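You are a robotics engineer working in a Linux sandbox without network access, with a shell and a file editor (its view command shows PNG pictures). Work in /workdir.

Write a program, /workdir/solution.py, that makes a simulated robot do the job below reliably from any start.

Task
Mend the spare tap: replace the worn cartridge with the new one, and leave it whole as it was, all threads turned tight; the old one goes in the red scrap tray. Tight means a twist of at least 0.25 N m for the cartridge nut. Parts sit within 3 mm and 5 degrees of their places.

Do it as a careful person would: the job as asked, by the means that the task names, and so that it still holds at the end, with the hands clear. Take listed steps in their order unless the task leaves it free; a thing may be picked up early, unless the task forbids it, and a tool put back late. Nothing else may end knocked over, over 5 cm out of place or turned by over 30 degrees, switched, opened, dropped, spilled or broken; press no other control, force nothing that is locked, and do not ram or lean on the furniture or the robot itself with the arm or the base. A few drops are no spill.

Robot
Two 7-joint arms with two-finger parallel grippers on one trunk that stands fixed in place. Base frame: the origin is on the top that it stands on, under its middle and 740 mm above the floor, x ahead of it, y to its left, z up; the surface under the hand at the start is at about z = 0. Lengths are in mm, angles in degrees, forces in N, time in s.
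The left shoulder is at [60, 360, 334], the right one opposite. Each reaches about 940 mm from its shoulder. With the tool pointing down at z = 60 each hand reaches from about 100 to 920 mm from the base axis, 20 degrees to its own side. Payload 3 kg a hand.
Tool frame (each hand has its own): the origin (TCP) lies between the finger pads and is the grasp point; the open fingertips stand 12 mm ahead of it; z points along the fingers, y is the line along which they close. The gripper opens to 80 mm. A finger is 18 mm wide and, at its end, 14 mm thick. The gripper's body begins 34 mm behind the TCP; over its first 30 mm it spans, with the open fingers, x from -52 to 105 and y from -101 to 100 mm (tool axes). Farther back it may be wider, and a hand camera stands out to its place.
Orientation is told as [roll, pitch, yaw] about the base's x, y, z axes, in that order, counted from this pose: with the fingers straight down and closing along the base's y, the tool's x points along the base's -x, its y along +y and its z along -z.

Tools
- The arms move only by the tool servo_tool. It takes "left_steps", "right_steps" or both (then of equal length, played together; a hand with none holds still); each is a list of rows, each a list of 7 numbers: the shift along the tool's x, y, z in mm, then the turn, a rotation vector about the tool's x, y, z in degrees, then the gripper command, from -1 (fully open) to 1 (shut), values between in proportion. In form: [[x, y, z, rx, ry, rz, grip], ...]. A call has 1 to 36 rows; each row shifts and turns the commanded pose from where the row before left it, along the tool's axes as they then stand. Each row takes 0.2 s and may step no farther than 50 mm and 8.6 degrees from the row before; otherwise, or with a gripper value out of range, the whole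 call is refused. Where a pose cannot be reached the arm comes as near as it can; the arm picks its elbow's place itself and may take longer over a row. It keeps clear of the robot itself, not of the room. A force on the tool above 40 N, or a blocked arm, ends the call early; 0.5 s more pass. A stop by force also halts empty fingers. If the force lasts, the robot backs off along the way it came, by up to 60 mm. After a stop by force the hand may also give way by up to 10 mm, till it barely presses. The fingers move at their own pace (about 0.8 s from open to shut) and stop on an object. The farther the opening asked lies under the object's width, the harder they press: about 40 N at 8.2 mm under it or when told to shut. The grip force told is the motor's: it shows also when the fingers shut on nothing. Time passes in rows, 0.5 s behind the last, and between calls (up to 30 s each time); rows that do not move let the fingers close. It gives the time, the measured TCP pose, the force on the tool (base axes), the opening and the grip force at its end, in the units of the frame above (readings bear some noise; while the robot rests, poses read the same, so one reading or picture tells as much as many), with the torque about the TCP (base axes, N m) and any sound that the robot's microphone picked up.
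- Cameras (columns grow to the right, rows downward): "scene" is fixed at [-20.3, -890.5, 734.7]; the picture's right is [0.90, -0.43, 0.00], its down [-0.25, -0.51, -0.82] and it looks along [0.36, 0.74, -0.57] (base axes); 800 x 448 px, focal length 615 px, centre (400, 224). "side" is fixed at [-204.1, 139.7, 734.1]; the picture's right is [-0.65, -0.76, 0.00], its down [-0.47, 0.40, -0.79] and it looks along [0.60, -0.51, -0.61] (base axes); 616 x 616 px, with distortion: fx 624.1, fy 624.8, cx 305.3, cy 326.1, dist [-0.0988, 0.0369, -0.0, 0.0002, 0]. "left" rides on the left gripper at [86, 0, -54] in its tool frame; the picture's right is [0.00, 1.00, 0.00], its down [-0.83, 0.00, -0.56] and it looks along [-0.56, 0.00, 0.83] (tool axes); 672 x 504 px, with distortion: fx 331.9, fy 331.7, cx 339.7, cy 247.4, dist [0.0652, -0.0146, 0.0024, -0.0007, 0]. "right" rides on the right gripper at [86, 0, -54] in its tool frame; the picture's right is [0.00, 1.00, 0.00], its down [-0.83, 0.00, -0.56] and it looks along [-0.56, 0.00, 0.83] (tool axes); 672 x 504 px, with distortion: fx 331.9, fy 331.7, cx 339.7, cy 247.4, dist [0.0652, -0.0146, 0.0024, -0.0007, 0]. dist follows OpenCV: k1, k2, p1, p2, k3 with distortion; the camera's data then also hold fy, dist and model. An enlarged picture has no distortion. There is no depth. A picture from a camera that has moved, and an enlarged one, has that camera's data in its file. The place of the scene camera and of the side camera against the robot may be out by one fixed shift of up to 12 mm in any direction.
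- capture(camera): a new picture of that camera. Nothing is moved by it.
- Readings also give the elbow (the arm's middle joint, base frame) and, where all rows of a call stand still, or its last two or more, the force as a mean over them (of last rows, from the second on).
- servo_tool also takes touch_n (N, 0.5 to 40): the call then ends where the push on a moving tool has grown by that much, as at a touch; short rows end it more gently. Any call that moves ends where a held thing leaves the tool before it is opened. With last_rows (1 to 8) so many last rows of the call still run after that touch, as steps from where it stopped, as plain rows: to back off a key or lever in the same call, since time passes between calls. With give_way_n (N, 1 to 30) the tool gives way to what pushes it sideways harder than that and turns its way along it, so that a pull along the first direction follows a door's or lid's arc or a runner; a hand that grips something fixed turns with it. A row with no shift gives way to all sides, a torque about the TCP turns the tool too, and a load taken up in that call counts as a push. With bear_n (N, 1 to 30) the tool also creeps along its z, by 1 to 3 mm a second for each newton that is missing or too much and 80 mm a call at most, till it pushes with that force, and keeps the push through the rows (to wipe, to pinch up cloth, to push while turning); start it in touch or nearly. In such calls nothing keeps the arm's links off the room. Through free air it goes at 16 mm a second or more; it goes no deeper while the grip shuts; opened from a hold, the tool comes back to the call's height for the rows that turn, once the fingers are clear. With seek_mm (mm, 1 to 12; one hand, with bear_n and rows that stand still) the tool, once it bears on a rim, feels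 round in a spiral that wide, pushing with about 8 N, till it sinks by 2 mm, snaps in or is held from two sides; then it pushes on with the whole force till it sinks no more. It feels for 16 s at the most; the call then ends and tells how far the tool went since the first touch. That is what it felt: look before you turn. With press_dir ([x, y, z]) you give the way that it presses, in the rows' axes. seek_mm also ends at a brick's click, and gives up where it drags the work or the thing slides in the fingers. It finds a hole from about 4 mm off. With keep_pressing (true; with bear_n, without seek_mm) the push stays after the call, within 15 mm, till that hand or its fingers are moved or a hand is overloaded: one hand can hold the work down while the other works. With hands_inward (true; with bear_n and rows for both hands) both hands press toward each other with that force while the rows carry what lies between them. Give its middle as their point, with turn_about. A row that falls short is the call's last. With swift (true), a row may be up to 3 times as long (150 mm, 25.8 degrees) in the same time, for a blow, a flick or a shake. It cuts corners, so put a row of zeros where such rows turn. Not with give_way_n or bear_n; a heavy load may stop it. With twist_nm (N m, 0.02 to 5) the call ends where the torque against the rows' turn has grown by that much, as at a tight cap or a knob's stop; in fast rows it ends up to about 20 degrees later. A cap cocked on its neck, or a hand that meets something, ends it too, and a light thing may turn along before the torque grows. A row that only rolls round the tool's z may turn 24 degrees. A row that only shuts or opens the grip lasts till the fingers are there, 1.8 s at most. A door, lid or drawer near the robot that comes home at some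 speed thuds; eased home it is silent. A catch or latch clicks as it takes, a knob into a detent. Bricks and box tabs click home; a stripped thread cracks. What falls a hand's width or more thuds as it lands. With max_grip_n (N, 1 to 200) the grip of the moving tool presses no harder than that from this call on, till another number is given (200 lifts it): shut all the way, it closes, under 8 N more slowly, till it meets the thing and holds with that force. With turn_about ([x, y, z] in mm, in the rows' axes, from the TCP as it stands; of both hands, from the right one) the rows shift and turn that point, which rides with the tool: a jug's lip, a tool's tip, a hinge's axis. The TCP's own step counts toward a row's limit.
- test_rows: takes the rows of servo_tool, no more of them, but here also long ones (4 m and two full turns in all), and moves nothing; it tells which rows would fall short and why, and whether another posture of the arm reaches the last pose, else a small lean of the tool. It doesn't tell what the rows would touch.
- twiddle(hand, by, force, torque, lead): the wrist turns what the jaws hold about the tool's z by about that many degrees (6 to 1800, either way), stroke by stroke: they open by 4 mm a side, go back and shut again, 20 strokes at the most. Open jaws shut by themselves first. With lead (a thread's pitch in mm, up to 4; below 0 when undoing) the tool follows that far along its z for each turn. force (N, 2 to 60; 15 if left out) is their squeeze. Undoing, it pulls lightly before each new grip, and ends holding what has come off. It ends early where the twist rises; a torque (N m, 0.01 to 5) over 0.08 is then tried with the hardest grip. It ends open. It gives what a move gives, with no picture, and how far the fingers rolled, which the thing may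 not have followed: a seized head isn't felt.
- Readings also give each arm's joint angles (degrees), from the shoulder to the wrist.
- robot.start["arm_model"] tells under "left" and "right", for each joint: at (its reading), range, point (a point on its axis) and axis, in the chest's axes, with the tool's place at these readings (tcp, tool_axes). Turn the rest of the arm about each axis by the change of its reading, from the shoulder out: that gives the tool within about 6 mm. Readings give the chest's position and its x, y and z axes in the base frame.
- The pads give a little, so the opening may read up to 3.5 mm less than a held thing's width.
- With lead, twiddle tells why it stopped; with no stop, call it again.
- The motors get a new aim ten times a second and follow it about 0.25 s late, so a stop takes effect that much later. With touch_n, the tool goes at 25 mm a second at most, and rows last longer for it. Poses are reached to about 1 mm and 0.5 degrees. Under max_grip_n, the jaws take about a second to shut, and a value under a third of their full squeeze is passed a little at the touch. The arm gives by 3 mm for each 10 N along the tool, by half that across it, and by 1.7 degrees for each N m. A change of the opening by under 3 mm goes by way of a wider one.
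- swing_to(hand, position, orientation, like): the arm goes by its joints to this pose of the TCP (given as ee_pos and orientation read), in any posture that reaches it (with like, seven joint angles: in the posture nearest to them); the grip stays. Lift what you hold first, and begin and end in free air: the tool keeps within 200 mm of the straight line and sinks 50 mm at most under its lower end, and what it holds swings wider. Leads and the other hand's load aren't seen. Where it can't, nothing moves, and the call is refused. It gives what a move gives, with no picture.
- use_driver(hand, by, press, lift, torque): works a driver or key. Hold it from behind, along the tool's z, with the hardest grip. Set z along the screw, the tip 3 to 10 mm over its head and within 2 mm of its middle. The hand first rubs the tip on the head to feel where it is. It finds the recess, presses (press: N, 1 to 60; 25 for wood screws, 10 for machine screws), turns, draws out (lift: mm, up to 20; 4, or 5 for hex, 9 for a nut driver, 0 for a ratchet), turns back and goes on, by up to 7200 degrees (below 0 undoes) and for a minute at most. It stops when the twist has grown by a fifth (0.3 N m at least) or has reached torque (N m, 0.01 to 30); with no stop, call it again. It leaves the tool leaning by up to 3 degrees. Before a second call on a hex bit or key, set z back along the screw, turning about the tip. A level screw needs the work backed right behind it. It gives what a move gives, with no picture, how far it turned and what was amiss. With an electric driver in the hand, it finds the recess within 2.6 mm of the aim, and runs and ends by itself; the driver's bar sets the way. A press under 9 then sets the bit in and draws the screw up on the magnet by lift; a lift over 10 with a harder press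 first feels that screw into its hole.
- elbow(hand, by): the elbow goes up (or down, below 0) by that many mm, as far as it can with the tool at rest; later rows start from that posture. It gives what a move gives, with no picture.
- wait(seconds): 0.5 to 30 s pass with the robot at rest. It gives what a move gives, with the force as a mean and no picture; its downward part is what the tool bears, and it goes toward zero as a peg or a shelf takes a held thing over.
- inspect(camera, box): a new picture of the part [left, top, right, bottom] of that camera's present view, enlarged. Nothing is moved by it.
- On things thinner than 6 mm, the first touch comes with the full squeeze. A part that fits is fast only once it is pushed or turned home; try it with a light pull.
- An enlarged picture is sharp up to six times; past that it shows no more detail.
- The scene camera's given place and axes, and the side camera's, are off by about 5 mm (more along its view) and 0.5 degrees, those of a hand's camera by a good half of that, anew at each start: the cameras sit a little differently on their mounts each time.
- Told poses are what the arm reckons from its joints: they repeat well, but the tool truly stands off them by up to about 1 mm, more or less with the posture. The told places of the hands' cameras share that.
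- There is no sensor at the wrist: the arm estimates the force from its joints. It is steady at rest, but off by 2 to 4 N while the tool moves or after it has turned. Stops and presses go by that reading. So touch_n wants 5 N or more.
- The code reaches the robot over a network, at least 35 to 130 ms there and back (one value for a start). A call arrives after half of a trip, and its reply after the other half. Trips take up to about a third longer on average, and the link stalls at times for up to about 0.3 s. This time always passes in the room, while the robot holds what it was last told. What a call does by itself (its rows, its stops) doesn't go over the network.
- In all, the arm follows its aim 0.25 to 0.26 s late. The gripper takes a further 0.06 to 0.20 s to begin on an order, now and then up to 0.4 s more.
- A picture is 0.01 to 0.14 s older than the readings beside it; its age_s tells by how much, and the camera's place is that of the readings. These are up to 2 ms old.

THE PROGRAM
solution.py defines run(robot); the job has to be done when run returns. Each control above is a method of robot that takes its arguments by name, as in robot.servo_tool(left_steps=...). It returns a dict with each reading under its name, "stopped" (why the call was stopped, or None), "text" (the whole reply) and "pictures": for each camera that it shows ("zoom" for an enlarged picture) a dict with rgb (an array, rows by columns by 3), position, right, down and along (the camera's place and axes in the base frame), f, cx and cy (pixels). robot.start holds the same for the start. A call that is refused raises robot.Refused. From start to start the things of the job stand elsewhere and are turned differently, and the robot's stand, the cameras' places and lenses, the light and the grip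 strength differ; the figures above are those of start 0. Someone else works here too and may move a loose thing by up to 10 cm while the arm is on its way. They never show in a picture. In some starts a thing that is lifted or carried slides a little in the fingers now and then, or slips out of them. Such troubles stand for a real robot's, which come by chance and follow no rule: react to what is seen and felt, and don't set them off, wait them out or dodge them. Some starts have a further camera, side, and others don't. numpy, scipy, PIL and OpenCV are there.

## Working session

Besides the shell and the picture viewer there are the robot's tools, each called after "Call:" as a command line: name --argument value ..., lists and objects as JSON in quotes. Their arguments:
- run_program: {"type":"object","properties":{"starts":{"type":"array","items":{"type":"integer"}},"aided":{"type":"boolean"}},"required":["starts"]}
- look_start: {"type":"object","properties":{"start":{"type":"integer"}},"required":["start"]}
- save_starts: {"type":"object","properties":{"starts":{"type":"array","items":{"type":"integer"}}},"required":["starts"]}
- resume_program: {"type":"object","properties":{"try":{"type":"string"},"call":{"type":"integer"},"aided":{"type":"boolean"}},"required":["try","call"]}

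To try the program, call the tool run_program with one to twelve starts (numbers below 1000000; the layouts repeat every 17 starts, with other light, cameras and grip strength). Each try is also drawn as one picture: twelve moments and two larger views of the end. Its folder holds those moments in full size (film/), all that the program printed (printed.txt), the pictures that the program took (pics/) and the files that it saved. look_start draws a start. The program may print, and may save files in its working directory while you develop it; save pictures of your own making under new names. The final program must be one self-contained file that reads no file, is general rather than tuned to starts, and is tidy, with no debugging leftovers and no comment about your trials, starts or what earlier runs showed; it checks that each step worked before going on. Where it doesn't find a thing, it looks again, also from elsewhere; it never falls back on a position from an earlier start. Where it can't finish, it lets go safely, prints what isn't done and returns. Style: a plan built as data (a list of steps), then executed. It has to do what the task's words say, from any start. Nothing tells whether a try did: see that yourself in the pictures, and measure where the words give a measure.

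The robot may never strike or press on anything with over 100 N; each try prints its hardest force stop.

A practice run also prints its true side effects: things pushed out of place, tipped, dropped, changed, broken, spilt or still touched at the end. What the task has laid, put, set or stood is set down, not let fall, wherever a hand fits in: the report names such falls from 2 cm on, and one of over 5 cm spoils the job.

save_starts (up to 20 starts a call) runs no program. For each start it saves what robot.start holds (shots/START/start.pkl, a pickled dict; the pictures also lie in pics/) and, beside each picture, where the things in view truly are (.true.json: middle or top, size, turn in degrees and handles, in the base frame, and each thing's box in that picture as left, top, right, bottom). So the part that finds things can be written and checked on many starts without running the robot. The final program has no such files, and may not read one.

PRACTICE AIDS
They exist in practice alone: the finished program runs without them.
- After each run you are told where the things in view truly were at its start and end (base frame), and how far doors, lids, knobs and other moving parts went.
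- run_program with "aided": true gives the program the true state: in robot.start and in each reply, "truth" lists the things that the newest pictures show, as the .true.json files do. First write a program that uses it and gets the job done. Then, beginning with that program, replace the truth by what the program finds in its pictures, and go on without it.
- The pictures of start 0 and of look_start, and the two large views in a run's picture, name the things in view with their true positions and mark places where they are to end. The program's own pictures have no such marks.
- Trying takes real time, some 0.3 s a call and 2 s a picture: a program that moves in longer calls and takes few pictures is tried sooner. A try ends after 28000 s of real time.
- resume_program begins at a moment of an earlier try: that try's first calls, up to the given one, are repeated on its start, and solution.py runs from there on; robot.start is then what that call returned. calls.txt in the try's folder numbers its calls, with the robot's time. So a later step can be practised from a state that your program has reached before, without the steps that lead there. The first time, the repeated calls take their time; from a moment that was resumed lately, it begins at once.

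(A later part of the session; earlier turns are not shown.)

Call:
run_program --starts '[47,33,40,27,29,26,18,34,36,37,23,30]' --aided true

```text
start 47: the program ran to its end; ended at 1270 s after 675 calls; force stops 0; side effects: none; picture: runs/024_start47/film.png
truly, at the start (base frame, mm): new cartridge middle [131.0, -156.0, 33.0], turned -28.0 degrees; tap dome middle [185.0, -250.0, 84.0], turned -90.0 degrees; spare tap lever middle [213.0, -250.0, 121.0], turned -90.0 degrees; red scrap tray top [244.0, -107.0, 4.0], turned 75.0 degrees; leaflet middle [454.0, -254.0, 133.0], turned -88.0 degrees; pink baby bottle middle [340.0, -601.0, 53.0], turned -105.0 degrees; blue baby bottle middle [250.0, -601.0, 53.0], turned -80.0 degrees; teal baby t-shirt middle [389.0, 98.0, 25.0], its own corners (two of the hem, then the upper outer ends) [[440.0, 158.0, 6.0], [434.0, 133.0, 5.0], [473.0, 80.0, 9.0], [373.0, 136.0, 10.0]], the middle of its top edge [341.0, 92.0, 9.0], 29% lying open; yellow baby bottle middle [160.0, -601.0, 53.0], turned -70.0 degrees; scrap tray middle [244.0, -107.0, 13.0], turned -105.0 degrees; laundry tray middle [305.0, 95.0, 18.0], turned -90.0 degrees
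truly, at the end (base frame, mm): new cartridge middle [184.0, -250.0, 91.0], turned -91.0 degrees; tap dome middle [185.0, -250.0, 84.0], turned 131.0 degrees; spare tap lever middle [285.0, -295.0, 13.0], turned -131.0 degrees; worn cartridge middle [242.0, -106.0, 37.0], turned -87.0 degrees; red scrap tray top [244.0, -107.0, 4.0], turned 75.0 degrees; leaflet middle [454.0, -254.0, 133.0], turned -88.0 degrees; scrap tray middle [244.0, -107.0, 13.0], turned -105.0 degrees; pink baby bottle middle [340.0, -601.0, 53.0], turned -105.0 degrees; blue baby bottle middle [250.0, -601.0, 53.0], turned -80.0 degrees; yellow baby bottle middle [160.0, -601.0, 53.0], turned -70.0 degrees; laundry tray middle [305.0, 95.0, 18.0], turned -90.0 degrees
  cartridge nut: stopped in row 4 (left hand): the held thing left the tool; the commanded pose is now the mea
    found cartridge nut [60.1, -126.3, 0.0] yaw 119.8 tilt 0.0
  lever: the arm fell short of its aim
    found lever [276.5, -341.1, 0.0] yaw -50.1 tilt 0.0
  lever: it is not where it was expected
    found lever [264.3, -277.3, 0.0] yaw -40.4 tilt 0.0
  lever: the arm finds no way to it
    found lever [264.4, -277.5, 0.0] yaw -40.5 tilt 0.0
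  lever: the arm finds no way to it
    found lever [264.4, -277.6, 0.0] yaw -40.3 tilt 0.0
  lever: the arm finds no way to it
    found lever [264.3, -277.5, 0.0] yaw -40.4 tilt 0.0
  lever: the arm finds no way to it
    found lever [264.4, -277.6, 0.0] yaw -40.3 tilt 0.0
  lever: the arm finds no way to it
    found lever [264.5, -277.5, 0.0] yaw -40.4 tilt 0.0
  lever: the arm finds no way to it
    found lever [264.2, -277.5, 0.0] yaw -40.4 tilt 0.0
  lever: the arm finds no way to it
    found lever [264.4, -277.5, 0.0] yaw -40.4 tilt 0.0
  lever: the arm finds no way to it
    found lever [264.4, -277.6, 0.0] yaw -40.3 tilt 0.0
  lever: the arm finds no way to it
    found lever [264.5, -277.6, 0.0] yaw -40.5 tilt 0.0
  lever: the arm finds no way to it
    found lever [264.4, -277.7, 0.0] yaw -40.3 tilt 0.0
  lever: the arm finds no way to it
    found lever [264.4, -277.6, 0.0] yaw -40.3 tilt 0.0
  lever: the arm finds no way to it
    found lever [264.6, -277.6, 0.0] yaw -40.4 tilt 0.0
  lever: the arm finds no way to it
    found lever [264.6, -277.5, 0.0] yaw -40.3 tilt 0.0
  lever: the arm finds no way to it
Stopped: the lever could not be put in its place. Not done: press the lever on; lift the hand clear and look t

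start 33: the program ran to its end; ended at 940 s after 671 calls; force stops 0; side effects: none; picture: runs/024_start33/film.png
truly, at the start (base frame, mm): new cartridge middle [86.0, -229.0, 33.0], turned 58.0 degrees; tap dome middle [185.0, -250.0, 84.0], turned -90.0 degrees; spare tap lever middle [213.0, -250.0, 121.0], turned -90.0 degrees; red scrap tray top [284.0, -107.0, 4.0], turned 99.0 degrees; leaflet middle [504.0, -265.0, 133.0], turned -90.0 degrees; pink baby bottle middle [340.0, -601.0, 53.0], turned -105.0 degrees; blue baby bottle middle [250.0, -601.0, 53.0], turned -80.0 degrees; teal baby t-shirt middle [389.0, 98.0, 25.0], its own corners (two of the hem, then the upper outer ends) [[440.0, 158.0, 6.0], [434.0, 133.0, 5.0], [473.0, 80.0, 9.0], [373.0, 136.0, 10.0]], the middle of its top edge [341.0, 92.0, 9.0], 29% lying open; scrap tray middle [284.0, -107.0, 13.0], turned -81.0 degrees; yellow baby bottle middle [160.0, -601.0, 53.0], turned -70.0 degrees; leaflet middle [524.0, -836.0, 133.0], turned -90.0 degrees
truly, at the end (base frame, mm): new cartridge middle [183.0, -250.0, 91.0], turned -89.0 degrees; tap dome middle [185.0, -250.0, 84.0], turned -49.0 degrees; spare tap lever middle [213.0, -250.0, 121.0], turned -91.0 degrees; worn cartridge middle [283.0, -106.0, 37.0], turned -88.0 degrees; red scrap tray top [284.0, -107.0, 4.0], turned 99.0 degrees; leaflet middle [504.0, -265.0, 133.0], turned -90.0 degrees; scrap tray middle [284.0, -107.0, 13.0], turned -81.0 degrees; teal baby t-shirt middle [389.0, 98.0, 25.0], its own corners (two of the hem, then the upper outer ends) [[440.0, 158.0, 6.0], [434.0, 133.0, 5.0], [473.0, 80.0, 9.0], [373.0, 136.0, 10.0]], the middle of its top edge [341.0, 92.0,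 9.0], 29% lying open; laundry tray middle [305.0, 95.0, 18.0], turned -90.0 degrees; orange baby t-shirt middle [215.0, 108.0, 23.0], its own corners (two of the hem, then the upper outer ends) [[218.0, 94.0, 9.0], [225.0, 112.0, 5.0], [157.0, 169.0, 5.0], [295.0, 114.0, 5.0]], the middle of its top edge [203.0, 9.0, 6.0], 29% lying open
  new cartridge: the arm fell short of its aim
    found new cartridge [84.3, -228.9, 0.0] yaw 147.8 tilt 0.0
  new cartridge: the arm fell short of its aim
    found new cartridge [84.5, -229.0, 0.0] yaw 148.3 tilt 0.0
  new cartridge: the fingers did not shut on it
    found new cartridge [78.4, -203.3, 0.0] yaw 152.8 tilt 0.0
The tap is mended.

start 40: the program ran to its end; ended at 530 s after 320 calls; force stops 0; side effects: none; picture: runs/024_start40/film.png
truly, at the start (base frame, mm): new cartridge middle [148.0, -74.0, 33.0], turned -3.0 degrees; tap dome middle [285.0, -200.0, 84.0], turned -90.0 degrees; spare tap lever middle [313.0, -200.0, 121.0], turned -90.0 degrees; red scrap tray top [285.0, -61.0, 4.0], turned -68.0 degrees; pink baby bottle middle [440.0, -551.0, 53.0], turned -105.0 degrees; blue baby bottle middle [350.0, -551.0, 53.0], turned -80.0 degrees; leaflet middle [541.0, -223.0, 133.0], turned -86.0 degrees; yellow baby bottle middle [260.0, -551.0, 53.0], turned -70.0 degrees; leaflet middle [624.0, -786.0, 133.0], turned -90.0 degrees; teal baby t-shirt middle [489.0, 148.0, 25.0], its own corners (two of the hem, then the upper outer ends) [[540.0, 208.0, 6.0], [534.0, 183.0, 5.0], [573.0, 130.0, 9.0], [473.0, 186.0, 10.0]], the middle of its top edge [441.0, 142.0, 9.0], 29% lying open; bottle holder middle [400.0, -786.0, 18.0], turned -90.0 degrees; scrap tray middle [285.0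, -61.0, 13.0], turned 112.0 degrees; laundry tray middle [405.0, 145.0, 18.0], turned -90.0 degrees
truly, at the end (base frame, mm): new cartridge middle [284.0, -200.0, 91.0], turned -90.0 degrees; tap dome middle [285.0, -200.0, 84.0], turned 16.0 degrees; spare tap lever middle [313.0, -199.0, 121.0], turned -89.0 degrees; worn cartridge middle [285.0, -62.0, 37.0], turned -89.0 degrees; red scrap tray top [285.0, -61.0, 4.0], turned -68.0 degrees; scrap tray middle [285.0, -61.0, 13.0], turned 112.0 degrees; leaflet middle [541.0, -223.0, 133.0], turned -86.0 degrees; orange baby t-shirt middle [315.0, 159.0, 23.0], its own corners (two of the hem, then the upper outer ends) [[318.0, 144.0, 9.0], [325.0, 162.0, 5.0], [257.0, 219.0, 5.0], [395.0, 164.0, 5.0]], the middle of its top edge [303.0, 59.0, 6.0], 29% lying open; laundry tray middle [405.0, 145.0, 18.0], turned -90.0 degrees; teal baby t-shirt middle [489.0, 148.0, 25.0], its own corners (two of the hem, then the upper outer ends) [[540.0, 208.0, 6.0], [534.0, 183.0, 5.0], [573.0, 130.0, 9.0], [473.0, 186.0, 10.0]], the middle of its top edge [441.0, 142.0, 9.0], 29% lying open
  dome: stopped in row 4 (left hand): the held thing left the tool; the commanded pose is now the measured one
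    found dome [165.3, -161.7, 0.0] yaw -0.0 tilt 0.0
The tap is mended.

start 27: the program ran to its end; ended at 1139 s after 619 calls; force stops 0; side effects: none; picture: runs/024_start27/film.png
truly, at the start (base frame, mm): new cartridge middle [186.0, -153.0, 33.0], turned -166.0 degrees; tap dome middle [285.0, -300.0, 84.0], turned -90.0 degrees; spare tap lever middle [313.0, -300.0, 121.0], turned -90.0 degrees; red scrap tray top [350.0, -161.0, 4.0], turned 117.0 degrees; teal baby t-shirt middle [489.0, 48.0, 25.0], its own corners (two of the hem, then the upper outer ends) [[540.0, 108.0, 6.0], [534.0, 83.0, 5.0], [573.0, 30.0, 9.0], [473.0, 86.0, 10.0]], the middle of its top edge [441.0, 42.0, 9.0], 29% lying open; pink baby bottle middle [440.0, -651.0, 53.0], turned -105.0 degrees; blue baby bottle middle [350.0, -651.0, 53.0], turned -80.0 degrees; leaflet middle [599.0, -323.0, 133.0], turned -96.0 degrees; laundry tray middle [405.0, 45.0, 18.0], turned -90.0 degrees; yellow baby bottle middle [260.0, -651.0, 53.0], turned -70.0 degrees; scrap tray middle [350.0, -161.0, 13.0], turned -63.0 degrees; orange baby t-shirt middle [315.0, 59.0, 23.0], its own corners (two of the hem, then the upper outer ends) [[318.0, 44.0, 9.0], [325.0, 62.0, 5.0], [257.0, 119.0, 5.0], [395.0, 64.0, 5.0]], the middle of its top edge [303.0, -41.0, 6.0], 29% lying open
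truly, at the end (base frame, mm): new cartridge middle [283.0, -301.0, 91.0], turned -90.0 degrees; tap dome middle [285.0, -300.0, 84.0], turned 105.0 degrees; spare tap lever middle [465.0, -232.0, 13.0], turned -50.0 degrees; worn cartridge middle [350.0, -162.0, 37.0], turned -90.0 degrees; red scrap tray top [350.0, -161.0, 4.0], turned 117.0 degrees; leaflet middle [599.0, -323.0, 133.0], turned -96.0 degrees; scrap tray middle [350.0, -161.0, 13.0], turned -63.0 degrees; teal baby t-shirt middle [489.0, 48.0, 25.0], its own corners (two of the hem, then the upper outer ends) [[540.0, 108.0, 6.0], [534.0, 83.0, 5.0], [573.0, 30.0, 9.0], [473.0, 86.0, 10.0]], the middle of its top edge [441.0, 42.0, 9.0], 29% lying open; laundry tray middle [405.0, 45.0, 18.0], turned -90.0 degrees; orange baby t-shirt middle [315.0, 59.0, 23.0], its own corners (two of the hem, then the upper outer ends) [[318.0, 44.0, 9.0], [325.0, 62.0, 5.0], [257.0, 119.0, 5.0], [395.0, 64.0, 5.0]], the middle of its top edge [303.0, -41.0, 6.0], 29% lying open; pink baby bottle middle [440.0, -651.0, 53.0], turned -105.0 degrees; blue baby bottle middle [350.0, -651.0, 53.0], turned -80.0 degrees
  cartridge nut: the arm fell short of its aim
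    found cartridge nut [285.2, -300.2, 74.0] yaw -0.0 tilt 0.0
  lever: the fingers met something on the way to it
    found lever [444.5, -250.3, 0.0] yaw 39.3 tilt 0.0
  lever: the fingers met something on the way to it
    found lever [444.4, -250.3, 0.0] yaw 39.3 tilt 0.0
  lever: the fingers met something on the way to it
    found lever [444.5, -250.2, 0.0] yaw 39.4 tilt 0.0
  lever: the fingers met something on the way to it
    found lever [444.3, -250.3, 0.0] yaw 39.5 tilt 0.0
  lever: the fingers met something on the way to it
    found lever [444.5, -250.5, 0.0] yaw 39.3 tilt 0.0
  lever: the fingers met something on the way to it
    found lever [444.4, -250.3, 0.0] yaw 39.5 tilt 0.0
  lever: the fingers met something on the way to it
    found lever [444.4, -250.5, 0.0] yaw 39.4 tilt 0.0
  lever: the fingers met something on the way to it
    found lever [444.4, -250.3, 0.0] yaw 39.2 tilt 0.0
  lever: the fingers met something on the way to it
    found lever [444.3, -250.4, 0.0] yaw 39.3 tilt 0.0
  lever: the fingers met something on the way to it
    found lever [444.4, -250.2, 0.0] yaw 39.3 tilt 0.0
  lever: the fingers met something on the way to it
    found lever [444.5, -250.3, 0.0] yaw 39.4 tilt 0.0
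  lever: the fingers met something on the way to it
    found lever [444.4, -250.3, 0.0] yaw 39.3 tilt 0.0
  lever: the fingers met something on the way to it
    found lever [444.4, -250.3, 0.0] yaw 39.3 tilt 0.0
  lever: the fingers met something on the way to it
    found lever [444.5, -250.3, 0.0] yaw 39.4 tilt 0.0
  lever: the fingers met something on the way to it
    found lever [444.4, -250.2, 0.0] yaw 39.4 tilt 0.0
  lever: the fingers met something on the way to it
Stopped: the lever could not be put in its place. Not done: press the lever on; lift the hand clear and look t

start 29: the program ran to its end; ended at 1597 s after 976 calls; force stops 0; side effects: none; picture: runs/024_start29/film.png
truly, at the start (base frame, mm): new cartridge middle [236.0, -22.0, 33.0], turned 32.0 degrees; tap dome middle [285.0, -150.0, 84.0], turned -90.0 degrees; spare tap lever middle [313.0, -150.0, 121.0], turned -90.0 degrees; red scrap tray top [340.0, -9.0, 4.0], turned 93.0 degrees; pink baby bottle middle [440.0, -501.0, 53.0], turned -105.0 degrees; leaflet middle [548.0, -171.0, 133.0], turned -83.0 degrees; teal baby t-shirt middle [489.0, 198.0, 25.0], its own corners (two of the hem, then the upper outer ends) [[540.0, 258.0, 6.0], [534.0, 233.0, 5.0], [573.0, 179.0, 9.0], [473.0, 236.0, 10.0]], the middle of its top edge [441.0, 192.0, 9.0], 29% lying open; blue baby bottle middle [350.0, -501.0, 53.0], turned -80.0 degrees; laundry tray middle [405.0, 195.0, 18.0], turned -90.0 degrees; scrap tray middle [340.0, -9.0, 13.0], turned -87.0 degrees; orange baby t-shirt middle [315.0, 208.0, 23.0], its own corners (two of the hem, then the upper outer ends) [[318.0, 193.0, 9.0], [325.0, 212.0, 5.0], [258.0, 269.0, 5.0], [395.0, 214.0, 5.0]],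 the middle of its top edge [303.0, 109.0, 6.0], 29% lying open; yellow baby bottle middle [260.0, -501.0, 53.0], turned -70.0 degrees; leaflet middle [624.0, -736.0, 133.0], turned -90.0 degrees
truly, at the end (base frame, mm): new cartridge middle [284.0, -151.0, 91.0], turned -88.0 degrees; cartridge nut middle [215.0, 10.0, 12.0], turned 82.0 degrees; tap dome middle [355.0, -261.0, 22.0], turned 80.0 degrees; spare tap lever middle [179.0, -97.0, 13.0], turned -30.0 degrees; worn cartridge middle [341.0, -5.0, 37.0], turned -90.0 degrees; red scrap tray top [340.0, -9.0, 4.0], turned 93.0 degrees; scrap tray middle [340.0, -9.0, 13.0], turned -87.0 degrees; orange baby t-shirt middle [315.0, 208.0, 23.0], its own corners (two of the hem, then the upper outer ends) [[318.0, 193.0, 9.0], [325.0, 212.0, 5.0], [258.0, 269.0, 5.0], [395.0, 214.0, 5.0]], the middle of its top edge [303.0, 109.0, 6.0], 29% lying open; laundry tray middle [405.0, 195.0, 18.0], turned -90.0 degrees; teal baby t-shirt middle [489.0, 198.0, 25.0], its own corners (two of the hem, then the upper outer ends) [[540.0, 258.0, 6.0], [534.0, 233.0, 5.0], [573.0, 179.0, 9.0], [473.0, 236.0, 10.0]], the middle of its top edge [441.0, 192.0, 9.0], 29% lying open; leaflet middle [548.0, -171.0, 133.0], turned -83.0 degrees
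  new cartridge: it is not seen in its place
    found new cartridge [248.3, 33.1, 0.0] yaw 122.6 tilt 0.0
  cartridge nut: it did not run down and come tight as it should (0.7 turns)
    found cartridge nut [285.1, -150.7, 78.0] yaw 120.1 tilt 0.2
  cartridge nut: it did not run down and come tight as it should (0.9 turns)
    found cartridge nut [284.9, -150.6, 78.0] yaw 60.0 tilt 0.4
  cartridge nut: it did not run down and come tight as it should (2.5 turns)
    found cartridge nut [285.2, -150.7, 74.0] yaw 120.1 tilt 0.0
  cartridge nut: it did not run down and come tight as it should (0.8 turns)
    found cartridge nut [285.2, -150.4, 78.0] yaw 0.0 tilt 0.1
  cartridge nut: it did not run down and come tight as it should (0.9 turns)
    found cartridge nut [285.0, -150.5, 77.7] yaw 0.0 tilt 0.3
  cartridge nut: it did not run down and come tight as it should (0.7 turns)
    found cartridge nut [285.1, -150.6, 78.0] yaw 120.1 tilt 0.3
  cartridge nut: it did not run down and come tight as it should (0.7 turns)
    found cartridge nut [285.0, -150.5, 78.1] yaw 120.0 tilt 0.2
  cartridge nut: it did not run down and come tight as it should (1.6 turns)
    found cartridge nut [285.0, -150.6, 74.0] yaw 120.0 tilt 0.0
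  cartridge nut: it did not run down and come tight as it should (1.6 turns)
    found cartridge nut [285.0, -150.5, 74.0] yaw 60.0 tilt 0.0
  cartridge nut: it did not run down and come tight as it should (0.8 turns)
    found cartridge nut [285.0, -150.4, 77.9] yaw -60.0 tilt 0.2
  cartridge nut: it did not run down and come tight as it should (0.8 turns)
    found cartridge nut [285.1, -150.5, 77.9] yaw -120.1 tilt 0.1
  cartridge nut: it did not run down and come tight as it should (0.7 turns)
    found cartridge nut [285.1, -150.6, 78.1] yaw 120.1 tilt 0.2
Stopped: the cartridge nut could not be put in its place. Not done: screw the cartridge nut tight; press the d

start 26: the program ran to its end; ended at 504 s after 311 calls; force stops 0; side effects: none; picture: runs/024_start26/film.png
truly, at the start (base frame, mm): new cartridge middle [221.0, -102.0, 33.0], turned -133.0 degrees; tap dome middle [285.0, -200.0, 84.0], turned -90.0 degrees; spare tap lever middle [313.0, -200.0, 121.0], turned -90.0 degrees; red scrap tray top [373.0, -60.0, 4.0], turned 59.0 degrees; leaflet middle [594.0, -219.0, 133.0], turned -91.0 degrees; blue baby bottle middle [350.0, -551.0, 53.0], turned -80.0 degrees; pink baby bottle middle [440.0, -551.0, 53.0], turned -105.0 degrees; yellow baby bottle middle [260.0, -551.0, 53.0], turned -70.0 degrees; scrap tray middle [373.0, -60.0, 13.0], turned -121.0 degrees; teal baby t-shirt middle [489.0, 148.0, 25.0], its own corners (two of the hem, then the upper outer ends) [[540.0, 208.0, 6.0], [534.0, 183.0, 5.0], [573.0, 130.0, 9.0], [473.0, 186.0, 10.0]], the middle of its top edge [441.0, 142.0, 9.0], 29% lying open; bottle nipple middle [285.0, -651.0, 19.0], turned -90.0 degrees; laundry tray middle [405.0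, 145.0, 18.0], turned -90.0 degrees; pink bottle collar middle [190.0, -636.0, 10.0], turned -90.0 degrees
truly, at the end (base frame, mm): new cartridge middle [283.0, -200.0, 91.0], turned -90.0 degrees; tap dome middle [285.0, -200.0, 84.0], turned -129.0 degrees; spare tap lever middle [313.0, -200.0, 121.0], turned -89.0 degrees; worn cartridge middle [374.0, -59.0, 37.0], turned -90.0 degrees; red scrap tray top [373.0, -60.0, 4.0], turned 59.0 degrees; leaflet middle [594.0, -219.0, 133.0], turned -91.0 degrees; scrap tray middle [373.0, -60.0, 13.0], turned -121.0 degrees; teal baby t-shirt middle [489.0, 148.0, 25.0], its own corners (two of the hem, then the upper outer ends) [[540.0, 208.0, 6.0], [534.0, 183.0, 5.0], [573.0, 130.0, 9.0], [473.0, 186.0, 10.0]], the middle of its top edge [441.0, 142.0, 9.0], 29% lying open; laundry tray middle [405.0, 145.0, 18.0], turned -90.0 degrees; orange baby t-shirt middle [315.0, 159.0, 23.0], its own corners (two of the hem, then the upper outer ends) [[318.0, 144.0, 9.0], [325.0, 162.0, 5.0], [257.0, 219.0, 5.0], [395.0, 164.0, 5.0]], the middle of its top edge [303.0, 59.0, 6.0], 29% lying open
  lever: it is not seen in its place
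    found lever [323.4, -330.8, 0.0] yaw 179.8 tilt 0.0
The tap is mended.

start 18: the program ran to its end; ended at 727 s after 291 calls; force stops 0; side effects: none; picture: runs/024_start18/film.png
truly, at the start (base frame, mm): new cartridge middle [255.0, -49.0, 33.0], turned -4.0 degrees; tap dome middle [235.0, -200.0, 84.0], turned -90.0 degrees; spare tap lever middle [263.0, -200.0, 121.0], turned -90.0 degrees; red scrap tray top [354.0, -112.0, 4.0], turned 164.0 degrees; leaflet middle [557.0, -234.0, 133.0], turned -91.0 degrees; pink baby bottle middle [390.0, -551.0, 53.0], turned -105.0 degrees; blue baby bottle middle [300.0, -551.0, 53.0], turned -80.0 degrees; teal baby t-shirt middle [439.0, 148.0, 25.0], its own corners (two of the hem, then the upper outer ends) [[490.0, 208.0, 6.0], [484.0, 183.0, 5.0], [523.0, 130.0, 9.0], [423.0, 186.0, 10.0]], the middle of its top edge [391.0, 142.0, 9.0], 29% lying open; scrap tray middle [354.0, -112.0, 13.0], turned -16.0 degrees; yellow baby bottle middle [210.0, -551.0, 53.0], turned -70.0 degrees; laundry tray middle [355.0, 145.0, 18.0], turned -90.0 degrees
truly, at the end (base frame, mm): new cartridge middle [255.0, -49.0, 33.0], turned -4.0 degrees; tap dome middle [235.0, -200.0, 84.0], turned -90.0 degrees; spare tap lever middle [425.0, -405.0, 13.0], turned 21.0 degrees; worn cartridge middle [233.0, -200.0, 91.0], turned -90.0 degrees; red scrap tray top [354.0, -112.0, 4.0], turned 164.0 degrees; leaflet middle [557.0, -234.0, 133.0], turned -91.0 degrees; scrap tray middle [354.0, -112.0, 13.0], turned -16.0 degrees; pink baby bottle middle [390.0, -551.0, 53.0], turned -105.0 degrees; blue baby bottle middle [300.0, -551.0, 53.0], turned -80.0 degrees; yellow baby bottle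 middle [210.0, -551.0, 53.0], turned -70.0 degrees; bottle nipple middle [235.0, -651.0, 19.0], turned -90.0 degrees
  lever: stopped in row 10 (left hand): the held thing left the tool; the commanded pose is now the measured o
    found lever [416.1, -378.5, 25.3] yaw -68.9 tilt 180.0
  lever: the arm finds no way to it
    found lever [416.0, -378.7, 25.3] yaw -68.9 tilt 180.0
  lever: the arm finds no way to it
    found lever [415.9, -378.4, 25.3] yaw -68.9 tilt 180.0
  lever: the arm finds no way to it
    found lever [416.1, -378.5, 25.3] yaw -68.9 tilt 180.0
  lever: the arm finds no way to it
    found lever [416.0, -378.5, 25.3] yaw -68.9 tilt 180.0
  lever: the arm finds no way to it
    found lever [416.2, -378.5, 25.3] yaw -69.0 tilt 180.0
  lever: the arm finds no way to it
    found lever [415.9, -378.5, 25.3] yaw -69.0 tilt 180.0
  lever: the arm finds no way to it
    found lever [416.0, -378.4, 25.3] yaw -69.0 tilt 180.0
  lever: the arm finds no way to it
    found lever [415.9, -378.5, 25.3] yaw -69.0 tilt 180.0
  lever: the arm finds no way to it
    found lever [416.0, -378.5, 25.3] yaw -69.0 tilt 180.0
  lever: the arm finds no way to it
    found lever [415.9, -378.7, 25.3] yaw -69.1 tilt 180.0
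  lever: the arm finds no way to it
    found lever [416.0, -378.4, 25.3] yaw -68.9 tilt 180.0
  lever: the arm finds no way to it
    found lever [416.0, -378.5, 25.3] yaw -68.9 tilt 180.0
  lever: the arm finds no way to it
    found lever [415.9, -378.5, 25.3] yaw -68.9 tilt 180.0
  lever: the arm finds no way to it
    found lever [416.1, -378.5, 25.3] yaw -69.0 tilt 180.0
  lever: the arm finds no way to it
Stopped: the lever could not be put in its place. Not done: pull the lever off; pull the dome off; unscrew the

start 34: the program ran to its end; ended at 665 s after 412 calls; force stops 0; side effects: none; picture: runs/024_start34/film.png
truly, at the start (base frame, mm): new cartridge middle [341.0, -270.0, 33.0], turned -85.0 degrees; tap dome middle [235.0, -300.0, 84.0], turned -90.0 degrees; spare tap lever middle [263.0, -300.0, 121.0], turned -90.0 degrees; red scrap tray top [340.0, -156.0, 4.0], turned 88.0 degrees; leaflet middle [562.0, -322.0, 133.0], turned -91.0 degrees; pink baby bottle middle [390.0, -651.0, 53.0], turned -105.0 degrees; blue baby bottle middle [300.0, -651.0, 53.0], turned -80.0 degrees; teal baby t-shirt middle [439.0, 48.0, 25.0], its own corners (two of the hem, then the upper outer ends) [[490.0, 108.0, 6.0], [484.0, 83.0, 5.0], [523.0, 30.0, 9.0], [423.0, 86.0, 10.0]], the middle of its top edge [391.0, 42.0, 9.0], 29% lying open; yellow baby bottle middle [210.0, -651.0, 53.0], turned -70.0 degrees
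truly, at the end (base frame, mm): new cartridge middle [234.0, -299.0, 91.0], turned -89.0 degrees; tap dome middle [235.0, -300.0, 84.0], turned 154.0 degrees; spare tap lever middle [263.0, -300.0, 121.0], turned -90.0 degrees; worn cartridge middle [340.0, -156.0, 37.0], turned -90.0 degrees; red scrap tray top [340.0, -156.0, 4.0], turned 88.0 degrees; leaflet middle [562.0, -322.0, 133.0], turned -91.0 degrees; scrap tray middle [340.0, -156.0, 13.0], turned -92.0 degrees; teal baby t-shirt middle [439.0, 48.0, 25.0], its own corners (two of the hem, then the upper outer ends) [[490.0, 108.0, 6.0], [484.0, 83.0, 5.0], [523.0, 30.0, 9.0], [423.0, 86.0, 10.0]], the middle of its top edge [391.0, 42.0, 9.0], 29% lying open; laundry tray middle [355.0, 45.0, 18.0], turned -90.0 degrees; orange baby t-shirt middle [265.0, 59.0, 23.0], its own corners (two of the hem, then the upper outer ends) [[268.0, 44.0, 9.0], [275.0, 62.0, 5.0], [207.0, 119.0, 5.0], [345.0, 64.0, 5.0]], the middle of its top edge [253.0, -41.0, 6.0], 29% lying open
The tap is mended.

start 36: the program ran to its end; ended at 582 s after 345 calls; force stops 0; side effects: none; picture: runs/024_start36/film.png
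truly, at the start (base frame, mm): new cartridge middle [390.0, -227.0, 33.0], turned 108.0 degrees; tap dome middle [285.0, -200.0, 84.0], turned -90.0 degrees; spare tap lever middle [313.0, -200.0, 121.0], turned -90.0 degrees; red scrap tray top [418.0, -59.0, 4.0], turned 108.0 degrees; pink baby bottle middle [440.0, -551.0, 53.0], turned -105.0 degrees; blue baby bottle middle [350.0, -551.0, 53.0], turned -80.0 degrees; scrap tray middle [418.0, -59.0, 13.0], turned -72.0 degrees; teal baby t-shirt middle [489.0, 148.0, 25.0], its own corners (two of the hem, then the upper outer ends) [[540.0, 208.0, 6.0], [534.0, 183.0, 5.0], [573.0, 130.0, 9.0], [473.0, 186.0, 10.0]], the middle of its top edge [441.0, 142.0, 9.0], 29% lying open; leaflet middle [611.0, -219.0, 133.0], turned -93.0 degrees; laundry tray middle [405.0, 145.0, 18.0], turned -90.0 degrees; yellow baby bottle middle [260.0, -551.0, 53.0], turned -70.0 degrees; orange baby t-shirt middle [315.0, 159.0, 23.0], its own corners (two of the hem, then the upper outer ends) [[318.0, 144.0, 9.0], [325.0, 162.0, 5.0], [257.0, 219.0, 5.0], [395.0, 164.0, 5.0]], the middle of its top edge [303.0, 59.0, 6.0], 29% lying open; bottle nipple middle [285.0, -651.0, 19.0], turned -90.0 degrees; leaflet middle [624.0, -786.0, 133.0], turned -90.0 degrees; bottle nipple middle [285.0, -726.0, 19.0], turned -90.0 degrees; bottle holder middle [400.0, -786.0, 18.0], turned -90.0 degrees
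truly, at the end (base frame, mm): new cartridge middle [284.0, -200.0, 91.0], turned -90.0 degrees; tap dome middle [285.0, -200.0, 84.0], turned 155.0 degrees; spare tap lever middle [313.0, -200.0, 121.0], turned -90.0 degrees; worn cartridge middle [418.0, -59.0, 37.0], turned -90.0 degrees; red scrap tray top [418.0, -59.0, 4.0], turned 108.0 degrees; leaflet middle [611.0, -219.0, 133.0], turned -93.0 degrees; scrap tray middle [418.0, -59.0, 13.0], turned -72.0 degrees; teal baby t-shirt middle [489.0, 148.0, 25.0], its own corners (two of the hem, then the upper outer ends) [[540.0, 208.0, 6.0], [534.0, 183.0, 5.0], [573.0, 130.0, 9.0], [473.0, 186.0, 10.0]], the middle of its top edge [441.0, 142.0, 9.0], 29% lying open; laundry tray middle [405.0, 145.0, 18.0], turned -90.0 degrees; orange baby t-shirt middle [315.0, 159.0, 23.0], its own corners (two of the hem, then the upper outer ends) [[318.0, 144.0, 9.0], [325.0, 162.0, 5.0], [257.0, 219.0, 5.0], [395.0, 164.0, 5.0]], the middle of its top edge [303.0, 59.0, 6.0], 29% lying open
  cartridge nut: it is not where it was expected
    found cartridge nut [91.0, -133.7, 0.0] yaw -0.0 tilt 0.0
The tap is mended.

start 37: the program ran to its end; ended at 1336 s after 753 calls; force stops 1, the hardest at 40 N; side effects: tp dome on the floor; picture: runs/024_start37/film.png
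truly, at the start (base frame, mm): new cartridge middle [305.0, -112.0, 33.0], turned -67.0 degrees; tap dome middle [285.0, -250.0, 84.0], turned -90.0 degrees; spare tap lever middle [313.0, -250.0, 121.0], turned -90.0 degrees; red scrap tray top [403.0, -178.0, 4.0], turned 95.0 degrees; blue baby bottle middle [350.0, -601.0, 53.0], turned -80.0 degrees; leaflet middle [592.0, -256.0, 133.0], turned -88.0 degrees; pink baby bottle middle [440.0, -601.0, 53.0], turned -105.0 degrees; yellow baby bottle middle [260.0, -601.0, 53.0], turned -70.0 degrees; teal baby t-shirt middle [489.0, 98.0, 25.0], its own corners (two of the hem, then the upper outer ends) [[540.0, 158.0, 6.0], [534.0, 133.0, 5.0], [573.0, 80.0, 9.0], [473.0, 136.0, 10.0]], the middle of its top edge [441.0, 92.0, 9.0], 29% lying open; scrap tray middle [403.0, -178.0, 13.0], turned -85.0 degrees; laundry tray middle [405.0, 95.0, 18.0], turned -90.0 degrees; bottle nipple middle [285.0, -701.0, 19.0], turned -90.0 degrees; orange baby t-shirt middle [315.0, 109.0, 23.0], its own corners (two of the hem, then the upper outer ends) [[318.0, 94.0, 9.0], [325.0, 112.0, 5.0], [257.0, 169.0, 5.0], [395.0, 114.0, 5.0]], the middle of its top edge [303.0, 9.0, 6.0], 29% lying open
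truly, at the end (base frame, mm): new cartridge middle [305.0, -112.0, 33.0], turned -67.0 degrees; cartridge nut middle [285.0, -250.0, 85.0], turned -90.0 degrees; tap dome middle [243.0, -221.0, -718.0], turned 163.0 degrees; spare tap lever middle [236.0, -123.0, 13.0], turned -51.0 degrees; worn cartridge middle [283.0, -250.0, 91.0], turned -90.0 degrees; red scrap tray top [403.0, -178.0, 4.0], turned 95.0 degrees; leaflet middle [654.0, -256.0, 133.0], turned -90.0 degrees; scrap tray middle [403.0, -178.0, 13.0], turned -85.0 degrees; teal baby t-shirt middle [490.0, 100.0, 25.0], its own corners (two of the hem, then the upper outer ends) [[540.0, 160.0, 6.0], [534.0, 135.0, 5.0], [574.0, 81.0, 9.0], [473.0, 138.0, 10.0]], the middle of its top edge [442.0, 93.0, 9.0], 29% lying open; laundry tray middle [405.0, 96.0, 18.0], turned -90.0 degrees
  dome: stopped in row 12 (left hand): the held thing left the tool; the commanded pose is now the measured on
    found dome [285.0, -249.4, 54.3] yaw 0.2 tilt 0.2
  dome: it is not where it was expected
    found dome [284.9, -249.4, 54.1] yaw 0.2 tilt 0.1
  dome: it is not where it was expected
    found dome [285.0, -249.4, 54.1] yaw 0.2 tilt 0.3
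  dome: it is not where it was expected
  dome: stopped in row 32 (left hand): the force on the tool passed its limit at 40 N (the readings are from a
    found dome [621.2, -219.8, 27.6] yaw 90.2 tilt 90.0
  dome: the arm finds no way to it
    found dome [620.5, -213.5, 27.6] yaw -89.9 tilt 90.0
  dome: the arm finds no way to it
    found dome [621.5, -223.6, 27.6] yaw -90.3 tilt 90.0
  dome: the arm finds no way to it
    found dome [621.4, -216.9, 27.6] yaw -90.3 tilt 90.0
  dome: the arm finds no way to it
    found dome [284.5, -249.1, 55.0] yaw 0.2 tilt 1.2
  dome: the arm fell short of its aim
    found dome [620.4, -214.8, 27.6] yaw 90.4 tilt 90.0
  dome: the arm finds no way to it
    found dome [605.4, -219.7, 35.2] yaw -168.3 tilt 89.8
  dome: the arm finds no way to it
    found dome [620.5, -218.5, 27.6] yaw 90.1 tilt 90.0
  dome: the arm finds no way to it
    found dome [620.9, -217.4, 27.6] yaw 90.1 tilt 90.0
  dome: the arm finds no way to it
    found dome [620.5, -221.6, 27.6] yaw 90.1 tilt 90.0
  dome: the arm finds no way to it
    found dome [620.8, -218.4, 27.6] yaw 90.1 tilt 90.0
  dome: the arm finds no way to it
Stopped: the dome could not be put in its place. Not done: pull the dome off; unscrew the cartridge nut; put t

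start 23: the program ran to its end; ended at 534 s after 313 calls; force stops 0; side effects: none; picture: runs/024_start23/film.png
truly, at the start (base frame, mm): new cartridge middle [148.0, -74.0, 33.0], turned -3.0 degrees; tap dome middle [285.0, -200.0, 84.0], turned -90.0 degrees; spare tap lever middle [313.0, -200.0, 121.0], turned -90.0 degrees; red scrap tray top [285.0, -61.0, 4.0], turned -68.0 degrees; leaflet middle [541.0, -223.0, 133.0], turned -86.0 degrees; pink baby bottle middle [440.0, -551.0, 53.0], turned -105.0 degrees; blue baby bottle middle [350.0, -551.0, 53.0], turned -80.0 degrees; scrap tray middle [285.0, -61.0, 13.0], turned 112.0 degrees; teal baby t-shirt middle [489.0, 148.0, 25.0], its own corners (two of the hem, then the upper outer ends) [[540.0, 208.0, 6.0], [534.0, 183.0, 5.0], [573.0, 130.0, 9.0], [473.0, 186.0, 10.0]], the middle of its top edge [441.0, 142.0, 9.0], 29% lying open
truly, at the end (base frame, mm): new cartridge middle [284.0, -199.0, 91.0], turned -90.0 degrees; tap dome middle [285.0, -200.0, 84.0], turned -174.0 degrees; spare tap lever middle [313.0, -200.0, 121.0], turned -90.0 degrees; worn cartridge middle [282.0, -58.0, 37.0], turned -90.0 degrees; red scrap tray top [285.0, -61.0, 4.0], turned -68.0 degrees; scrap tray middle [285.0, -61.0, 13.0], turned 112.0 degrees; leaflet middle [541.0, -223.0, 133.0], turned -86.0 degrees; orange baby t-shirt middle [315.0, 159.0, 23.0], its own corners (two of the hem, then the upper outer ends) [[318.0, 144.0, 9.0], [325.0, 162.0, 5.0], [257.0, 219.0, 5.0], [395.0, 164.0, 5.0]], the middle of its top edge [303.0, 59.0, 6.0], 29% lying open; laundry tray middle [405.0, 145.0, 18.0], turned -90.0 degrees
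The tap is mended.

start 30: the program ran to its end; ended at 752 s after 463 calls; force stops 0; side effects: none; picture: runs/024_start30/film.png
truly, at the start (base frame, mm): new cartridge middle [131.0, -156.0, 33.0], turned -28.0 degrees; tap dome middle [185.0, -250.0, 84.0], turned -90.0 degrees; spare tap lever middle [213.0, -250.0, 121.0], turned -90.0 degrees; red scrap tray top [244.0, -107.0, 4.0], turned 75.0 degrees; pink baby bottle middle [340.0, -601.0, 53.0], turned -105.0 degrees; leaflet middle [454.0, -254.0, 133.0], turned -88.0 degrees; teal baby t-shirt middle [389.0, 98.0, 25.0], its own corners (two of the hem, then the upper outer ends) [[440.0, 158.0, 6.0], [434.0, 133.0, 5.0], [473.0, 80.0, 9.0], [373.0, 136.0, 10.0]], the middle of its top edge [341.0, 92.0, 9.0], 29% lying open; leaflet middle [524.0, -836.0, 133.0], turned -90.0 degrees; laundry tray middle [305.0, 95.0, 18.0], turned -90.0 degrees
truly, at the end (base frame, mm): new cartridge middle [183.0, -250.0, 91.0], turned -90.0 degrees; tap dome middle [185.0, -250.0, 84.0], turned 131.0 degrees; spare tap lever middle [213.0, -250.0, 121.0], turned -90.0 degrees; worn cartridge middle [243.0, -106.0, 37.0], turned -90.0 degrees; red scrap tray top [244.0, -107.0, 4.0], turned 75.0 degrees; leaflet middle [454.0, -254.0, 133.0], turned -88.0 degrees; scrap tray middle [244.0, -107.0, 13.0], turned -105.0 degrees; orange baby t-shirt middle [215.0, 108.0, 23.0], its own corners (two of the hem, then the upper outer ends) [[218.0, 94.0, 9.0], [225.0, 112.0, 5.0], [157.0, 169.0, 5.0], [295.0, 114.0, 5.0]], the middle of its top edge [203.0, 9.0, 6.0], 29% lying open; laundry tray middle [305.0, 95.0, 18.0], turned -90.0 degrees; teal baby t-shirt middle [389.0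, 98.0, 25.0], its own corners (two of the hem, then the upper outer ends) [[440.0, 158.0, 6.0], [434.0, 133.0, 5.0], [473.0, 80.0, 9.0], [373.0, 136.0, 10.0]], the middle of its top edge [341.0, 92.0, 9.0], 29% lying open
  lever: the arm fell short of its aim
    found lever [276.7, -339.8, 0.0] yaw -50.1 tilt 0.0
The tap is mended.
```

```bash
cd /workdir && grep -n "left the tool" -B14 -A4 runs/024_start37/log.txt | cut -c1-260 | head -40; echo; grep -n "left the tool" -B10 -A3 runs/024_start18/log.txt | cut -c1-260 | head -30
```

```text
70-pull the dome off
71-      . move view_from 15  [344.6, -180.6, 361.4] [0.1, 28.1, -45.1] lag [129.0, -41.1, 276.6] F [-0.0, -1.0, -1.0] Tz -0.14 w 79.6 0.0 ['clock: 128.2']
72-   picture 20 bench [([285.0, -250.0, 84.0], -90.0, 0)]
73-   tray [404.0, -178.0, 0.0] yaw 5.0 tilt 0.0
74-   still new cartridge True 0.72
75-   still lever True 0.71
76-      . move go_to_first 11  [284.7, -249.6, 162.7] [0.0, 0.1, -44.7] lag [-60.1, -69.1, -199.2] F [-0.0, -2.0, -1.0] Tz -0.09 w 79.6 0.1 ['clock: 131.7']
77-   picture 21 confirm dome [([285.0, -250.0, 84.0], -90.0, 0)]
78-   locate dome OK [285.4, -249.6, 62.0] yaw 0.2 tilt 0.0 share 0.87 ev 107 0.1s
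79-      . fingers grasp 1  [284.8, -249.6, 162.8] [0.0, 0.1, -44.7] lag [-0.0, -0.1, -0.6] F [-0.0, -1.0, -1.0] Tz -0.09 w 74.8 0.0 ['clock: 132.8']
80-      . move grasp 2  [285.3, -249.5, 142.6] [0.0, 0.2, -44.7] lag [0.5, -0.0, -20.8] F [-1.0, -1.0, -1.0] Tz -0.12 w 74.8 0.0 ['clock: 133.8']
81-      . feel grasp 13 {'touch_n': 9} [285.5, -250.1, 93.8] [0.0, 0.1, -44.8] lag [0.1, -0.5, -49.6] F [1.0, 1.0, 1.0] Tz 0.16 w 74.8 0.1 ['clock: 137.0']
82-      . fingers shut_on 1  [285.8, -249.8, 93.9] [0.0, 0.1, -44.7] lag [0.4, -0.2, 0.4] F [0.0, -0.0, 1.0] Tz 0.23 w 54.4 30.4 ['clock: 138.6']
83-      . move pick_up 9  [285.4, -249.8, 173.2] [0.0, 0.1, -44.7] lag [0.0, -0.2, 79.7] F [0.0, 1.0, 0.0] Tz -0.07 w 54.4 30.1 ['clock: 141.0', 'heard: pop']
84:      . move go_to_first 13  [135.2, -100.5, 141.3] [-0.1, -0.2, -44.6] lag [-150.2, 149.1, -32.2] F [2.0, -1.0, 1.0] Tz -0.04 w 0.0 23.4 ['clock: 144.2', 'heard: thud', 'stopped in row 12 (left hand): the held thing left the tool; the commanded pose is now
85:  dome: stopped in row 12 (left hand): the held thing left the tool; the commanded pose is now the measured one
86-      . recover persist 3  [135.2, -100.5, 141.5] [-0.1, -0.2, -44.6] lag [0.0, 0.0, 0.2] F [1.0, -0.0, 1.0] Tz -0.03 w 0.0 23.2 ['clock: 145.4']
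87-      . move recover 5  [135.5, -100.1, 181.0] [-0.1, -0.1, -44.6] lag [0.3, 0.4, 39.7] F [1.0, -1.0, 0.0] Tz -0.11 w 0.0 23.1 ['clock: 146.9']
88-      . fingers recover 1  [135.5, -100.1, 181.0] [-0.1, -0.2, -44.6] lag [0.0, 0.0, -0.0] F [1.0, -1.0, 0.0] Tz -0.1 w 80.0 0.0 ['clock: 148.5']
89-      . move view_from 11  [135.5, -100.9, 90.6] [0.0, -0.1, -6.4] lag [0.0, -0.8, -90.4] F [0.0, 0.0, 2.0] Tz 0.07 w 80.0 0.1 ['clock: 151.4']

50-   still new cartridge True 0.58
51-      . move go_to_first 11  [235.3, -199.8, 193.8] [0.0, -0.1, -45.2] lag [-106.4, -85.6, -168.1] F [0.0, 1.0, 0.0] Tz -0.13 w 80.0 0.0 ['clock: 109.6']
52-   picture 17 confirm lever [([263.0, -200.0, 121.0], -90.0, 0)]
53-   locate lever OK [235.9, -200.0, 108.0] yaw 0.3 tilt 0.0 share 0.74 ev 119 0.6s
54-      . fingers grasp 1  [235.5, -199.8, 193.9] [0.0, -0.1, -45.2] lag [0.0, -0.4, -0.1] F [0.0, 1.0, 0.0] Tz -0.12 w 58.0 0.1 ['clock: 111.6']
55-      . move grasp 2  [236.6, -200.8, 173.7] [0.0, -0.1, -44.7] lag [1.1, -1.4, -20.3] F [1.0, 0.0, 1.0] Tz -0.16 w 58.0 0.0 ['clock: 112.6']
56-      . feel grasp 13 {'touch_n': 9} [236.2, -200.7, 125.3] [0.0, -0.1, -44.7] lag [0.2, -0.6, -48.7] F [-1.0, -0.0, -0.0] Tz 0.12 w 58.0 0.0 ['clock: 115.8']
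57-      . fingers shut_on 1  [236.2, -200.6, 125.0] [0.0, -0.1, -44.7] lag [0.3, -0.6, 1.0] F [-2.0, 0.0, 0.0] Tz 0.06 w 37.5 32.9 ['clock: 117.5', 'heard: pop']
58-      . move pick_up 4  [236.2, -200.1, 158.3] [0.0, -0.1, -44.7] lag [0.3, -0.1, 34.3] F [-2.0, 0.0, -1.0] Tz -0.05 w 37.5 32.7 ['clock: 118.9']
59-      . move go_to_first 36  [329.1, -283.0, 148.2] [-0.2, -0.3, 129.1] lag [93.1, -83.0, -9.8] F [-2.0, -1.0, -0.0] Tz -0.33 w 37.5 32.4 ['clock: 127.1']
60:      . move go_to_first 11  [336.1, -289.2, 135.1] [-0.2, -0.3, 115.4] lag [7.5, -6.3, -12.6] F [-2.0, -1.0, -2.0] Tz -0.29 w 0.0 25.8 ['clock: 129.6', 'stopped in row 10 (left hand): the held thing left the tool; the commanded pose is now the']
61:  lever: stopped in row 10 (left hand): the held thing left the tool; the commanded pose is now the measured one
62-      . recover persist 3  [335.9, -289.7, 136.6] [-0.2, -0.2, 115.4] lag [-0.2, -0.5, 1.5] F [-2.0, -1.0, -0.0] Tz -0.22 w 0.0 25.6 ['clock: 130.7']
63-      . move recover 5  [335.6, -289.7, 176.8] [-0.2, -0.2, 115.4] lag [-0.5, -0.5, 41.7] F [-4.0, 0.0, 0.0] Tz -0.29 w 0.0 25.4 ['clock: 132.3']
64-      . fingers recover 1  [335.6, -289.8, 176.5] [-0.2, -0.3, 115.4] lag [-0.0, -0.1, -0.3] F [-3.0, 0.0, -0.0] Tz -0.26 w 79.7 0.1 ['clock: 133.9']
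```

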